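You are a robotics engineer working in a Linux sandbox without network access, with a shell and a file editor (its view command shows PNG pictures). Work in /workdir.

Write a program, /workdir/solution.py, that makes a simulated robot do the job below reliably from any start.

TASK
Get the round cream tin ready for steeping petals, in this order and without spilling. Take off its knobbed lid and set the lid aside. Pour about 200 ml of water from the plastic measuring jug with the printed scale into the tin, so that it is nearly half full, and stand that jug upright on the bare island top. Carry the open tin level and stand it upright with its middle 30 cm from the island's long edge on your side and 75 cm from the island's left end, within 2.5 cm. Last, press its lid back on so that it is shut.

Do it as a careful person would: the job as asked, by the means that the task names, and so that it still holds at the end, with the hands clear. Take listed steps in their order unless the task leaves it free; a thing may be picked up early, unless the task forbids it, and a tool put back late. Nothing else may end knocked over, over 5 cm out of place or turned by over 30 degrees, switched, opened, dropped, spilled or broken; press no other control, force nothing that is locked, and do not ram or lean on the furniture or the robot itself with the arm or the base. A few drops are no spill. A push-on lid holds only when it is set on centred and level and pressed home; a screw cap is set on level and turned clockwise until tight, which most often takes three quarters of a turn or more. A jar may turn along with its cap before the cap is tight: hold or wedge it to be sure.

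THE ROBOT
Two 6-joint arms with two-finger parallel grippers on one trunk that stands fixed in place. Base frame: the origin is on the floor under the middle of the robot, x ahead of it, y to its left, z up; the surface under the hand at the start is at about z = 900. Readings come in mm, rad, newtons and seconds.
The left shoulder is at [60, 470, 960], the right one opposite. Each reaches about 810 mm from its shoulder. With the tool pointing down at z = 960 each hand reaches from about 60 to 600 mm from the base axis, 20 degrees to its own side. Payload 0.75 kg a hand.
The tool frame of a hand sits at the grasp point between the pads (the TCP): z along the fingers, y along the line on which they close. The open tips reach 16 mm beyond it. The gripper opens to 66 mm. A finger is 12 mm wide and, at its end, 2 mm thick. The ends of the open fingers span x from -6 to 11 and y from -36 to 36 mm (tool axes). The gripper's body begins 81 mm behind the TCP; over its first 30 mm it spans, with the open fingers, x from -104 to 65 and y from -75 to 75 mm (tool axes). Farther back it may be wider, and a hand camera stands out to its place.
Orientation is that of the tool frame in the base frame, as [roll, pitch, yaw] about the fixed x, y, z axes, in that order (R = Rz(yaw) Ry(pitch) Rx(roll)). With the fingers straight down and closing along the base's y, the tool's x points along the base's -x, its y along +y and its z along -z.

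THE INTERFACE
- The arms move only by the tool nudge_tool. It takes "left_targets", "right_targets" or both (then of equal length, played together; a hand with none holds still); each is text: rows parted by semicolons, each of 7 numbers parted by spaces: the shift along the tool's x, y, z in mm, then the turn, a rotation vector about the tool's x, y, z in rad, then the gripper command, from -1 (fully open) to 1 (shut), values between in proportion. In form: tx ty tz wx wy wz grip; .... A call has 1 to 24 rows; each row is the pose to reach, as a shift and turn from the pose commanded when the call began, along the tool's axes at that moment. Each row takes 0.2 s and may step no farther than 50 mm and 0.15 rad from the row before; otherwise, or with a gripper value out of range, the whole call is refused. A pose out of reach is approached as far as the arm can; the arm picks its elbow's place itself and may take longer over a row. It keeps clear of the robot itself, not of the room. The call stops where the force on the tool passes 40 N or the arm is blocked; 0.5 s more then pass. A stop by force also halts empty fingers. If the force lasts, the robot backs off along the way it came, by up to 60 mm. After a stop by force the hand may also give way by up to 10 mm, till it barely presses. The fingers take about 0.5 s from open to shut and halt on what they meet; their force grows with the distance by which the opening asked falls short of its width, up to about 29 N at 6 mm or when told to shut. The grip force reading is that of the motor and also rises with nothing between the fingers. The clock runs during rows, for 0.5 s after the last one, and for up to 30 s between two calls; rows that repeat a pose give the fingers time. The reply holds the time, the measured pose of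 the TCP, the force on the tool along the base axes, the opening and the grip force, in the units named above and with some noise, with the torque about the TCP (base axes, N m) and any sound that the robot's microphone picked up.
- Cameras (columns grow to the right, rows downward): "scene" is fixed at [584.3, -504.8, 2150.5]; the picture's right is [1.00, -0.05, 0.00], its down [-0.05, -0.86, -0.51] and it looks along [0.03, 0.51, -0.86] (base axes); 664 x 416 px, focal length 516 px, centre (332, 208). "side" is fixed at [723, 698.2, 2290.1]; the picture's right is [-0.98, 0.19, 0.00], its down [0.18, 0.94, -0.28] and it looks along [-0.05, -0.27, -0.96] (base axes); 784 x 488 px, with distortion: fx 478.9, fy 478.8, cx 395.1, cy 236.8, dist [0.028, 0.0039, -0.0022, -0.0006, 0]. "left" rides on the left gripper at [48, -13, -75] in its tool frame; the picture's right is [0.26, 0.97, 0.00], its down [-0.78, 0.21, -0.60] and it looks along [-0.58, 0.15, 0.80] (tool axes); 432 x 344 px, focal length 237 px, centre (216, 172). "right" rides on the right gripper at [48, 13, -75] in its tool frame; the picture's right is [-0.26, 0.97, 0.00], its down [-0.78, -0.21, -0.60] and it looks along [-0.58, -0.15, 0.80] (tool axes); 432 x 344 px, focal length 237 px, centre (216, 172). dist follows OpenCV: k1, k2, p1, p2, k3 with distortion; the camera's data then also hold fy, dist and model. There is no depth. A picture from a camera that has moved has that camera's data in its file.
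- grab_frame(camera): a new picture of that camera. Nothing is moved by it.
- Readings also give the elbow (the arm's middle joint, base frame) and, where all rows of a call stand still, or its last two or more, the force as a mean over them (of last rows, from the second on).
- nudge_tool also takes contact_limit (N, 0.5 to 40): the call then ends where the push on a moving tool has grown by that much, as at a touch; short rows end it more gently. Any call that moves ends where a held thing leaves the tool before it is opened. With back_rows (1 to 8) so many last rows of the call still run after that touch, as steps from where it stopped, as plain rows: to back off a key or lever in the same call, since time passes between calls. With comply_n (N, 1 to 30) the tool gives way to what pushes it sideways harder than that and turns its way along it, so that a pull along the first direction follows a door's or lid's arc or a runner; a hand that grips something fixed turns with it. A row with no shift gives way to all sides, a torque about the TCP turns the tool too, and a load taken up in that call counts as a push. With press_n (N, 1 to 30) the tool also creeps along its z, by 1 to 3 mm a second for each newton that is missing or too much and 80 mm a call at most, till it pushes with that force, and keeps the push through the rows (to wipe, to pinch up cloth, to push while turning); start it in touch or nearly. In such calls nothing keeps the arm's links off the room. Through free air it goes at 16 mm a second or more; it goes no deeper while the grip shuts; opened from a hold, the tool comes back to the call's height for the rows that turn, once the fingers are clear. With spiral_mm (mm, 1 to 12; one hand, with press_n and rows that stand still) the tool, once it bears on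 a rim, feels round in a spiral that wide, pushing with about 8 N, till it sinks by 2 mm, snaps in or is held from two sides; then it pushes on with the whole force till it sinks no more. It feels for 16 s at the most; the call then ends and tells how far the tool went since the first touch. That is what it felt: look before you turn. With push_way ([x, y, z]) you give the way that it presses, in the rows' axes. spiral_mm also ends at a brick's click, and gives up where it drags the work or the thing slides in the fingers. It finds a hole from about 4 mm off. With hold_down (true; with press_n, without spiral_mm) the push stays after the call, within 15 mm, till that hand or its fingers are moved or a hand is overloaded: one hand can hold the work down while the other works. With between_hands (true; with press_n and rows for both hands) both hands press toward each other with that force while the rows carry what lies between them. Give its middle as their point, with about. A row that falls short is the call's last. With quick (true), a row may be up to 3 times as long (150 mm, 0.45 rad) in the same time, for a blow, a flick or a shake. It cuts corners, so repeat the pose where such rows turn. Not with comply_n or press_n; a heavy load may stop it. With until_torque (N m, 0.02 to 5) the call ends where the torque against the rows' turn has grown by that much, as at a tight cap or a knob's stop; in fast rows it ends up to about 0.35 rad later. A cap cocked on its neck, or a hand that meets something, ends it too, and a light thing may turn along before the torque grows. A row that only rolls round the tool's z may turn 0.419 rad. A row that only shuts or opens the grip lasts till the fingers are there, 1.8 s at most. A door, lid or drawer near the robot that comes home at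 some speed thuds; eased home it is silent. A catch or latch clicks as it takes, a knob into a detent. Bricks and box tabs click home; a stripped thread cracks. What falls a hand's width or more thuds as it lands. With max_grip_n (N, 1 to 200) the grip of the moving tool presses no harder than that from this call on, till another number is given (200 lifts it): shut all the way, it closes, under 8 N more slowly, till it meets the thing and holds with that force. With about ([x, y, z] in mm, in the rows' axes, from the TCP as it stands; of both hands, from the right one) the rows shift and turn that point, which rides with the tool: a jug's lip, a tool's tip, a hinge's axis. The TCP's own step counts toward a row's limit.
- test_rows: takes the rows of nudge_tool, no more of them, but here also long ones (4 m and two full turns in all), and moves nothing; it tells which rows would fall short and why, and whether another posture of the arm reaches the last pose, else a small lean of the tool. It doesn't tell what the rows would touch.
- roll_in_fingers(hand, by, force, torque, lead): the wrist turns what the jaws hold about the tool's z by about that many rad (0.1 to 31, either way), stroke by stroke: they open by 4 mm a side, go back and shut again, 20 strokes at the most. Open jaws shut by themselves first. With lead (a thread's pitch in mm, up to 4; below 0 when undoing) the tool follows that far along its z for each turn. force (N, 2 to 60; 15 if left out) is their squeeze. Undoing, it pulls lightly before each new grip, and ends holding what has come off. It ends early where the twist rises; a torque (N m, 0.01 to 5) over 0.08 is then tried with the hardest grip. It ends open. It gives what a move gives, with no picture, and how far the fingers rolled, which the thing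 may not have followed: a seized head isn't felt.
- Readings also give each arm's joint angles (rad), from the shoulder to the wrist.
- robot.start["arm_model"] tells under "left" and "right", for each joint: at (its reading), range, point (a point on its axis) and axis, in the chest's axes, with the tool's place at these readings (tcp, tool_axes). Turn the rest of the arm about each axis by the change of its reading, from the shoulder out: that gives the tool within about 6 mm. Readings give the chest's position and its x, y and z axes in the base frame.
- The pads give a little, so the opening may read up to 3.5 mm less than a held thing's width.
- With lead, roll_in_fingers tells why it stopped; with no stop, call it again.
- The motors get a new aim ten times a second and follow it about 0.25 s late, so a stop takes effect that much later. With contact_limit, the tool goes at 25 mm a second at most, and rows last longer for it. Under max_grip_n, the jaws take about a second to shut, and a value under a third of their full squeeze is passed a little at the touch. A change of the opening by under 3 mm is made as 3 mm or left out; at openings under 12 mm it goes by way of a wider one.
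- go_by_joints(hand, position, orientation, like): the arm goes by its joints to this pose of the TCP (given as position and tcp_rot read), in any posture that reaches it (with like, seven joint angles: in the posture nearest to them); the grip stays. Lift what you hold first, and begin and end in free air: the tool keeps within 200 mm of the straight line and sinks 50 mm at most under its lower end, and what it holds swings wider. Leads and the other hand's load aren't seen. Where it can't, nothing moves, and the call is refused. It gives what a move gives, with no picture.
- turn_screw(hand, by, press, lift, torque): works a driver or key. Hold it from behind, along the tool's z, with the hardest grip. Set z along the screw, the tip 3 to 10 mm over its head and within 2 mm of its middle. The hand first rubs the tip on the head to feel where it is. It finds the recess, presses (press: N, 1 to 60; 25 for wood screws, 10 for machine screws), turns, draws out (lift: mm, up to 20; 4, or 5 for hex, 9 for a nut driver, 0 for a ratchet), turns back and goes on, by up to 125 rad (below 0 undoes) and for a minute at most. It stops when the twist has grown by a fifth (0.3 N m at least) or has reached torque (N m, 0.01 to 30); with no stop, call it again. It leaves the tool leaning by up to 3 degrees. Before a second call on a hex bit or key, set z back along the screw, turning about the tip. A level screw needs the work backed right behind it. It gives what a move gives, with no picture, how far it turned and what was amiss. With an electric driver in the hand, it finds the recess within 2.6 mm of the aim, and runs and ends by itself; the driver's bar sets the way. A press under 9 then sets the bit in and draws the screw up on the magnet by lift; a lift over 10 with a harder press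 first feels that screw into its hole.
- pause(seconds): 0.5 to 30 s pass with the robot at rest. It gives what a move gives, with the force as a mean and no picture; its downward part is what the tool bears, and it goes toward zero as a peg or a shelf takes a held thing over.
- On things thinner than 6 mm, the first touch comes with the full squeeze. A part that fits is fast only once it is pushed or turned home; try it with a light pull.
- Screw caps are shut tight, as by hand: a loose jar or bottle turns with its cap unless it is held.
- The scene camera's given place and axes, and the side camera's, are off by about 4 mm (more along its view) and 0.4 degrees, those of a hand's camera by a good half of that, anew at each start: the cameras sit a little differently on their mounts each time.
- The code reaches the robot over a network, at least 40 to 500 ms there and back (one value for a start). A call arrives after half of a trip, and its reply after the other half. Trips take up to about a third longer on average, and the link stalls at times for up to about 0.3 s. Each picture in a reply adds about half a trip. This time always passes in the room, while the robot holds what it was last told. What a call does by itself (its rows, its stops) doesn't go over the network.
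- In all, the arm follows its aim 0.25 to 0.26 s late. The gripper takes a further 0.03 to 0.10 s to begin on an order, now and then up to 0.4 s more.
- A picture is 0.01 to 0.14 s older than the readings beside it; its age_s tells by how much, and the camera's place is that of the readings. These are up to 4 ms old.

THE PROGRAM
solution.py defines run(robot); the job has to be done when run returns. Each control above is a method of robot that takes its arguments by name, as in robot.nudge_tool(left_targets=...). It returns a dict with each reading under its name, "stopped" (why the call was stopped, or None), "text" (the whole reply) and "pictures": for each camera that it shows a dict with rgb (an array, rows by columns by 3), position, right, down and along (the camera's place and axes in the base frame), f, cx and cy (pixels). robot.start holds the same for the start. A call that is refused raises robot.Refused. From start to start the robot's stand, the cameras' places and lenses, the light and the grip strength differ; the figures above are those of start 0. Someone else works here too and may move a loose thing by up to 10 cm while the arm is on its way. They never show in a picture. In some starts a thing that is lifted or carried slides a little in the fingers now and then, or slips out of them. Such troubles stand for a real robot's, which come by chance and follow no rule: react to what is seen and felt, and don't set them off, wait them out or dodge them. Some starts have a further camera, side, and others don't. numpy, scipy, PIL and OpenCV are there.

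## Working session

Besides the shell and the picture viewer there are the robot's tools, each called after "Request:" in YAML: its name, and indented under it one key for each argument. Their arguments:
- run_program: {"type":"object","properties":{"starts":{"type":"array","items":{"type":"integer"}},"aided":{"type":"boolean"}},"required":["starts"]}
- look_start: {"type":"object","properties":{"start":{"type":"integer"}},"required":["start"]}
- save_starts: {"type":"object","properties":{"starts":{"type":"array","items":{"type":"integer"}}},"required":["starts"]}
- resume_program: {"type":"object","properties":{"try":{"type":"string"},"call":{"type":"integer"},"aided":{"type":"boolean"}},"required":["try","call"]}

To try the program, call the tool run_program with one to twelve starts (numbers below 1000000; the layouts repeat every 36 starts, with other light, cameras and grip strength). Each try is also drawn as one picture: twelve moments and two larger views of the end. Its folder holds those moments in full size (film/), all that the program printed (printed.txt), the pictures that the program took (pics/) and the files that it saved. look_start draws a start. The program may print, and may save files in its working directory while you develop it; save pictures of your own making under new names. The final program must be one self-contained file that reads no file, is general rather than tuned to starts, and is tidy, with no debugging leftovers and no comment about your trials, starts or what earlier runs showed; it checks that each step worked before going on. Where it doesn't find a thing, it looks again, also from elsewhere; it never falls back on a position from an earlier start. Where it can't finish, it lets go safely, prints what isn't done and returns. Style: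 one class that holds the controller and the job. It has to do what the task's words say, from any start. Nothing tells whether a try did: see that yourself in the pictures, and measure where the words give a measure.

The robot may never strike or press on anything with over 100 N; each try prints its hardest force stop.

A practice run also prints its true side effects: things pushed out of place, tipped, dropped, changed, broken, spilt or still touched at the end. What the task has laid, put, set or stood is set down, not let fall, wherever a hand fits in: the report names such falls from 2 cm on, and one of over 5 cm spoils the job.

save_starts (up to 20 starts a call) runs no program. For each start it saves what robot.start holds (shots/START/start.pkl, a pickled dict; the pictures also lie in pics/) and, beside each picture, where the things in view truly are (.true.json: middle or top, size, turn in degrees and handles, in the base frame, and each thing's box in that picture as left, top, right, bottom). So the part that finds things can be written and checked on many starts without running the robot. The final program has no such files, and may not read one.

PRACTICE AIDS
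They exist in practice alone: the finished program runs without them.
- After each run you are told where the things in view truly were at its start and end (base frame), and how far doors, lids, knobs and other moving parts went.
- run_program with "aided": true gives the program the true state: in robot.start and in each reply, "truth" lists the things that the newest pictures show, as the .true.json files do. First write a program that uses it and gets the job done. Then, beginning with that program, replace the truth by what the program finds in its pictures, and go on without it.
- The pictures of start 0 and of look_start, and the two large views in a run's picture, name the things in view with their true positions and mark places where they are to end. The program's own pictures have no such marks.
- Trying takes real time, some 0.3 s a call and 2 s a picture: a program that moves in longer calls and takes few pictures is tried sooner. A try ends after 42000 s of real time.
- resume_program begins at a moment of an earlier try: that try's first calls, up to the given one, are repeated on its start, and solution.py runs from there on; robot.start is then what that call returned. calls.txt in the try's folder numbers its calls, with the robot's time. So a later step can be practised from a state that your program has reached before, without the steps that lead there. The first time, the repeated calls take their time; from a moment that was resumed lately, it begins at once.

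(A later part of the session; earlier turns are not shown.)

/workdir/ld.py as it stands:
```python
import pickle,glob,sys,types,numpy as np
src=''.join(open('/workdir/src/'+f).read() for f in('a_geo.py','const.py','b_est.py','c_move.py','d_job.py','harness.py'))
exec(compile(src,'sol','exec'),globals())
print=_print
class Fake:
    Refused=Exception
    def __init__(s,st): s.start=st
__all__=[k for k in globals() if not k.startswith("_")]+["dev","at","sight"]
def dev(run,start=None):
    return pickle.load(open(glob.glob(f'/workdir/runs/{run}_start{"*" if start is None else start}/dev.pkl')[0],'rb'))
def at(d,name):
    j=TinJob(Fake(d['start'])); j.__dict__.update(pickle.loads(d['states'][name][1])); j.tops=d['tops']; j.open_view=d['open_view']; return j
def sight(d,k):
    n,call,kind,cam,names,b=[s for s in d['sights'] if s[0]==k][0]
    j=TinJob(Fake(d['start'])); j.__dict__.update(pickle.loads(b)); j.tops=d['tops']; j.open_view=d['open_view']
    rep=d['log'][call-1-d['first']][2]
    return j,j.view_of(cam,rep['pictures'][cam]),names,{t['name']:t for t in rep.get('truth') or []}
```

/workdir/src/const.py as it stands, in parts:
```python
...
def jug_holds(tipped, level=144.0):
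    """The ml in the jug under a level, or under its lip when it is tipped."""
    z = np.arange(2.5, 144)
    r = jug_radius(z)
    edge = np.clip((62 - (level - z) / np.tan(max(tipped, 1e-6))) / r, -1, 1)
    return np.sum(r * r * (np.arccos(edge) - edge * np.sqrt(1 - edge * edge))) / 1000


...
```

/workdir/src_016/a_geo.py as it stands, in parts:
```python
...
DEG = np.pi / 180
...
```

```bash
cd /workdir && for s in 19 21; do sed -n '/== jug gripped/,/JUG/p' runs/018_start$s/log.txt | grep -E "jug|right" | cut -c1-125; done; for s in 12 13 14 15 16 17 18 20; do echo $s $(sed -n '/== jug gripped/,/JUG/p' runs/018_start$s/log.txt | grep -E "fit left.* jug" | sed -E 's/.*(ok|NO) q=([0-9.]+).*ERR (\[.*\]).*/\1\2\3/' | tr -s ' '); done
```

```text
== jug gripped call 60 t=145.6
c61 right [ 405.9 -247.2 1038.5] err [-0.3  1.9  0.5] 0.3deg F [ -0.5   3.2 -16.1] w 8.6
  #21 c62 fit side ok q=0.83 shown=0.78 jug [ 414.6 -163.5 1019.9] tilt 4.5 yaw 90 ERR [1.6 2.5 9.9] tilt 6
  #22 c63 fit scene ok q=0.87 shown=0.88 jug [ 413.2 -164.4 1018.7] tilt 5.1 yaw 87 ERR [0.2 1.6 8.7] tilt 6
c65 right [ 459.8 -182.8 1013. ] err [ 0.   1.6 -0.6] 0.6deg F [-12.4 -10.3  -3. ] w 8.6
c66 right [ 449.  -129.7 1089.9] err [ 0.3  1.5 -0.3] 0.2deg F [ -6.6 -14.5  -7.9] w 8.6
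  #25 c68 fit left ok q=0.70 shown=0.60 jug [ 441.3  -82.8 1022.5] tilt 40.3 yaw 102 ERR [-0.7 -0.8  1.5] tilt 41
  #26 c69 fit side ok q=0.83 shown=0.85 jug [ 441.1  -85.4 1022.6] tilt 40.5 yaw 102 ERR [-0.9 -3.4  1.6] tilt 41
  #27 c70 fit scene ok q=0.75 shown=0.86 jug [ 440.8  -85.2 1022.6] tilt 40.6 yaw 102 ERR [-1.2 -3.2  1.6] tilt 41
c71 right [ 437.9  -88.7 1108.7] err [-1.9  0.5 -0.9] 0.5deg F [ -7.5 -19.1  -7.9] w 6.3
  #29 c72 fit left ok q=0.81 shown=0.51 jug [ 426.8  -63.2 1032.9] tilt 54.2 yaw 103 ERR [ 0.8 -3.2  1.9] tilt 53
c73 right [ 440.2  -64.2 1123.3] err [ 0.7 -0.9 -1.6] 0.0deg F [ -5.9 -19.   -8.1] w 6.3
  #31 c74 fit left ok q=0.81 shown=0.57 jug [ 433.   -52.  1042.6] tilt 63.7 yaw 102 ERR [-0.  -4.   2.6] tilt 63
c75 right [ 438.2  -54.2 1130.4] err [-0.6  0.5  1. ] 0.2deg F [ -5.4 -18.2  -7.4] w 6.3
  #33 c76 fit left ok q=0.80 shown=0.59 jug [ 432.5  -47.2 1048.5] tilt 66.8 yaw 102 ERR [ 0.5 -3.2  1.5] tilt 66
c77 right [ 436.3  -45.2 1136.7] err [-0.6  0.5  1.2] 0.3deg F [ -6.2 -19.8  -7. ] w 6.3
  #35 c78 fit left ok q=0.76 shown=0.60 jug [ 432.   -43.4 1053.8] tilt 71.0 yaw 105 ERR [ 1.  -3.4  1.8] tilt 71
c79 right [ 434.8  -42.2 1138.7] err [0.3 0.3 0.5] 0.3deg F [ -5.2 -18.5  -5.6] w 6.3
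  #37 c80 fit left ok q=0.74 shown=0.57 jug [ 432.3  -42.6 1056.9] tilt 72.5 yaw 102 ERR [ 0.3 -2.6  1.9] tilt 72
c81 right [ 437.6  -69.  1123.1] err [-2.4  0.6  3.7] 0.9deg F [ 7.6 22.4 -2.3] w 6.3
c82 right [ 464.6 -177.7 1023.8] err [ 2.   0.3 -0.9] 0.1deg F [0.8 3.6 4.2] w 6.3
c83 right [ 409.  -249.3 1027. ] err [ 0.3 -1.3  0.3] 0.8deg F [11.6 12.6 -6. ] w 6.3
  #38 c84 fit side ok q=0.78 shown=0.78 jug [ 407.  -169.2 1002.8] tilt 2.0 yaw 89 ERR [-1.  -4.2 -1.2] tilt 2
  #39 c85 fit scene ok q=0.89 shown=0.86 jug [ 407.2 -168.  1005.4] tilt 1.7 yaw 88 ERR [-0.8 -3.   1.4] tilt 2
c86 right [ 410.1 -249.9 1011.8] err [-0.2 -0.7  2.7] 0.5deg F [0.9 1.5 4.4] w 6.3
c87 right [ 412.8 -248.3  996.9] err [2.5 0.9 3.9] 1.1deg F [0.3 1.2 9.5] w 6.3
c88 fingers right 27 -> 27.4
c89 right [ 360.8 -246.8 1069.1] err [-0.7  2.2 -0.9] 0.4deg F [  1.4   0.4 -10.1] w 27.4
c91 right [ 372.4 -244.  1155.8] err [ 0.3 -0.2 -1.9] 0.8deg F [-14.4  -8.8 -16. ] w 66.0
  #40 c92 fit right ok q=0.81 shown=0.99 jug [ 409.8 -166.5  972.5] tilt 0.0 yaw 88 ERR [-2.2 -3.5  0.5] tilt 0
== jug gripped call 60 t=147.0
c61 right [ 411.7 -242.8 1039.5] err [-0.1  0.3  1.1] 0.1deg F [ -0.2   2.6 -15.7] w 8.8
  #21 c62 fit side ok q=0.83 shown=0.82 jug [ 417.5 -156.8 1020.6] tilt 4.8 yaw 90 ERR [3.5 9.2 9.6] tilt 6
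  #22 c63 fit scene ok q=0.90 shown=0.87 jug [ 416.9 -158.1 1020. ] tilt 5.5 yaw 87 ERR [2.9 7.9 9. ] tilt 6
c65 right [ 465.1 -177.9 1012.4] err [-1.3  0.8 -0.6] 0.3deg F [-13.4  -9.9  -1.7] w 8.8
c66 right [ 455.7 -125.3 1092.1] err [0.8 0.3 1. ] 0.2deg F [ -8.4 -16.2  -9.1] w 8.8
  #25 c68 fit left ok q=0.62 shown=0.66 jug [ 446.3  -78.6 1023.3] tilt 41.0 yaw 103 ERR [2.3 3.4 1.3] tilt 41
  #26 c69 fit side ok q=0.90 shown=0.86 jug [ 446.5  -80.  1023.2] tilt 41.0 yaw 103 ERR [1.5 2.  1.2] tilt 41
  #27 c70 fit scene ok q=0.83 shown=0.83 jug [ 446.5  -79.9 1023.3] tilt 41.0 yaw 103 ERR [1.5 2.1 0.3] tilt 41
c71 right [ 444.2  -83.1 1109.2] err [-0.4  0.2 -1. ] 0.3deg F [ -8.5 -19.1  -8.9] w 6.5
  #29 c72 fit left NO q=0.23 shown=0.55 jug [ 439.1  -52.3 1031. ] tilt 54.3 yaw 102 ERR [11.1  4.7  0. ] tilt 53
c73 right [ 439.6  -60.2 1124.6] err [-0.3  0.8 -1.2] 0.9deg F [ -7.1 -17.8  -8.4] w 6.5
  #31 c74 fit left ok q=0.78 shown=0.57 jug [ 429.1  -44.6 1045.2] tilt 62.9 yaw 104 ERR [3.1 2.4 2.2] tilt 62
c75 right [ 443.9  -51.4 1129.2] err [0.1 0.2 0.1] 0.2deg F [ -6.5 -18.7  -7.3] w 6.3
  #33 c76 fit left ok q=0.75 shown=0.62 jug [ 437.3  -40.4 1046.1] tilt 66.2 yaw 103 ERR [3.3 2.6 2.1] tilt 65
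c77 right [ 442.1  -42.6 1135.6] err [ 0.3 -0.1  0.4] 0.4deg F [ -7.2 -19.8  -7.3] w 6.3
  #35 c78 fit left ok q=0.75 shown=0.59 jug [ 437.1  -37.  1052.8] tilt 69.6 yaw 102 ERR [4.1 2.  0.8] tilt 69
c79 right [ 439.9  -35.5 1141.2] err [-0.5  0.1  1.7] 0.3deg F [ -7.1 -22.1  -7.2] w 6.3
  #37 c80 fit left ok q=0.71 shown=0.56 jug [ 436.4  -34.2 1057.2] tilt 72.5 yaw 102 ERR [3.4 2.8 1.2] tilt 72
c81 right [ 441.   -34.2 1142.5] err [ 1.2 -1.   1.4] 0.4deg F [ -5.4 -15.7  -5.7] w 6.3
  #39 c82 fit left ok q=0.61 shown=0.52 jug [ 438.1  -34.8 1059.8] tilt 73.5 yaw 101 ERR [3.1 2.2 0.8] tilt 73
c83 right [ 445.8  -61.2 1125.4] err [-0.1 -0.7  3.6] 0.9deg F [ 9.8 23.  -0.5] w 6.3
c84 right [ 469.1 -170.9 1021.5] err [-0.4  0.1 -2.4] 0.5deg F [0.8 3.8 3.4] w 6.3
c85 right [ 415.7 -243.7 1027.3] err [-0.1 -0.5  1.4] 1.1deg F [11.5 12.4 -4.7] w 6.3
  #40 c86 fit side ok q=0.86 shown=0.80 jug [ 408.  -162.7 1004.4] tilt 2.2 yaw 91 ERR [3.  2.3 0.4] tilt 2
  #41 c87 fit scene ok q=0.91 shown=0.80 jug [ 407.6 -162.7 1004.9] tilt 2.1 yaw 90 ERR [2.6 2.3 0.9] tilt 2
c88 right [ 417.5 -242.4 1009. ] err [-0.6  0.6  0.1] 0.1deg F [ 2.9 -0.2  4.8] w 6.3
c89 right [ 418.1 -242.3  996.4] err [0.  0.8 3.5] 0.7deg F [0.9 0.2 7.7] w 6.3
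c90 fingers right 27 -> 27.3
c91 right [ 367.3 -244.1 1067.8] err [ 0.2  0.  -2.2] 0.4deg F [  2.1  -0.7 -10.3] w 27.3
c93 right [ 374.1 -238.9 1156.6] err [ 0.3 -0.2 -1.1] 0.6deg F [-15.4  -9.  -14.8] w 66.0
  #42 c94 fit right ok q=0.86 shown=0.99 jug [ 412.4 -162.2  972.5] tilt 0.0 yaw 90 ERR [2.4 0.8 0.5] tilt 0
12 ok0.72[-3. 3. 2.7] ok0.90[-2.6 1.7 2.7] ok0.80[-3.2 1.5 2.4] ok0.81[-2.9 2. 3.5] ok0.79[-2.8 1.6 2.5]
13 ok0.66[-2.7 -1.6 2. ] ok0.85[-1.8 -1.8 3.3] ok0.79[-2.1 -0.8 3.3] ok0.83[-2.2 -0.9 3.6] ok0.78[-2.6 -1.4 2.2] ok0.76[-2.6 -0.6 2.5]
14 ok0.64[-2.7 -0.7 0.1] ok0.75[-3.2 -2.8 -0.1] ok0.69[-3. -3.3 -0.3] ok0.72[-2.8 -3.5 0. ] ok0.58[-3.2 -2.9 -0. ] ok0.68[-3.4 -2.8 -0.2]
15 ok0.82[4.2 0.6 2.1] ok0.89[3.9 0.5 2.8] ok0.87[4.2 1.2 3.4] ok0.84[3.4 1.4 2.8] ok0.80[3.9 1.7 2.2] ok0.78[3.7 0.8 2.5] ok0.80[4.1 1.7 2. ]
16 ok0.71[0.7 0.1 1. ] ok0.85[ 0.7 -1. 1.4] ok0.76[ 0.8 -0.5 0.9] ok0.77[ 1. -1.2 1.4] ok0.78[ 0.4 -1.1 0.9] ok0.69[ 0.6 -0.7 0.6]
17 ok0.68[-7.2 1.7 3. ] ok0.87[-6.8 -0.1 1.6] ok0.83[-6.7 -0.5 1.5] ok0.86[-7. -0.8 1.6] ok0.83[-6.1 -0.2 1.8] ok0.83[-6.8 -0.6 2.2]
18 ok0.70[7.6 1.2 1.8] ok0.81[7.4 2.2 2.6] ok0.73[6.9 3. 3.1] ok0.72[6.1 2.4 2. ] ok0.73[6.7 2.5 1.2] ok0.72[7.1 2.3 0.9]
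20 ok0.61[-0.1 0.6 -0.1] ok0.76[-0.3 0.7 0.3] ok0.71[-0.3 0.6 -0.1] ok0.63[ 0.4 -0.2 0. ] NO0.56[-0.6 0.8 -0.3] NO0.55[-0.4 0.1 0.5] NO0.42[ 1.4 -0.2 1.6]
```

```bash
cd /workdir && python3 - <<'E'
from ld import *
import re
for s in range(12,22):
    L=open(f'runs/018_start{s}/log.txt').read()
    f=float(re.findall(r'JUG (\d+)',L)[0])
    out=[]
    for lv,st,tp in re.findall(r'TIN \d+ ml level ([\d.]+) step ([\d.]+) tipped ([-\d.]+)',L):
        if float(tp)>60: out.append(f'{(float(lv)-2.5)*6.9:.0f}/{f-jug_holds(float(tp)*DEG):.0f}')
    d=dev('018',s)
    W=[]
    for n,kw,rep in d['log']:
        if 'right_width' in rep and rep['right_width']<15 and (not W or abs(W[-1]-rep['right_width'])>.35): W.append(rep['right_width'])
    V=[]
    for n,kw,rep in d['log']:
        if 'left_width' in rep and rep['left_width']<15 and (not V or abs(V[-1]-rep['left_width'])>.35): V.append(rep['left_width'])
    g=max(rep.get('right_grip_force',0) for n,kw,rep in d['log'])
    print(s,out,'jug w',W,'tin w',V,'grip',g)
print([ (a,round(jug_holds(a*DEG))) for a in range(55,96,5)])
E
```

```text
12 ['60/71', '116/139', '195/193'] jug w [9.2, 8.8] tin w [4.1] grip 33.3
13 ['64/71', '122/134', '164/183', '219/219'] jug w [9.0, 9.4, 9.0] tin w [4.2] grip 33.5
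14 ['64/69', '112/132', '188/201', '233/263'] jug w [8.7, 9.3, 8.7] tin w [6.4] grip 23.4
15 ['60/61', '105/126', '174/183', '188/200', '209/217'] jug w [9.0] tin w [4.8] grip 33.6
16 ['71/67', '116/131', '181/194', '205/212'] jug w [9.0] tin w [4.0] grip 33.5
17 ['60/61', '119/126', '164/188', '202/221'] jug w [8.8, 9.2, 8.8, 8.1] tin w [6.2, 4.6, 6.4] grip 33.4
18 ['60/67', '122/131', '154/186', '195/222'] jug w [8.4, 6.4] tin w [4.6] grip 33.5
19 ['60/65', '116/124', '174/194', '195/217'] jug w [8.2, 8.6, 6.3] tin w [4.0] grip 33.5
20 ['60/65', '98/122', '185/190', '219/261', '309/321'] jug w [9.0, 9.5, 9.0] tin w [6.2, 5.7, 4.6] grip 33.7
21 ['60/49', '91/113', '147/172', '185/217', '212/231'] jug w [8.5, 6.5] tin w [4.6] grip 33.6
[(55, 446), (60, 333), (65, 231), (70, 142), (75, 71), (80, 19), (85, 0), (90, 0), (95, 0)]
```

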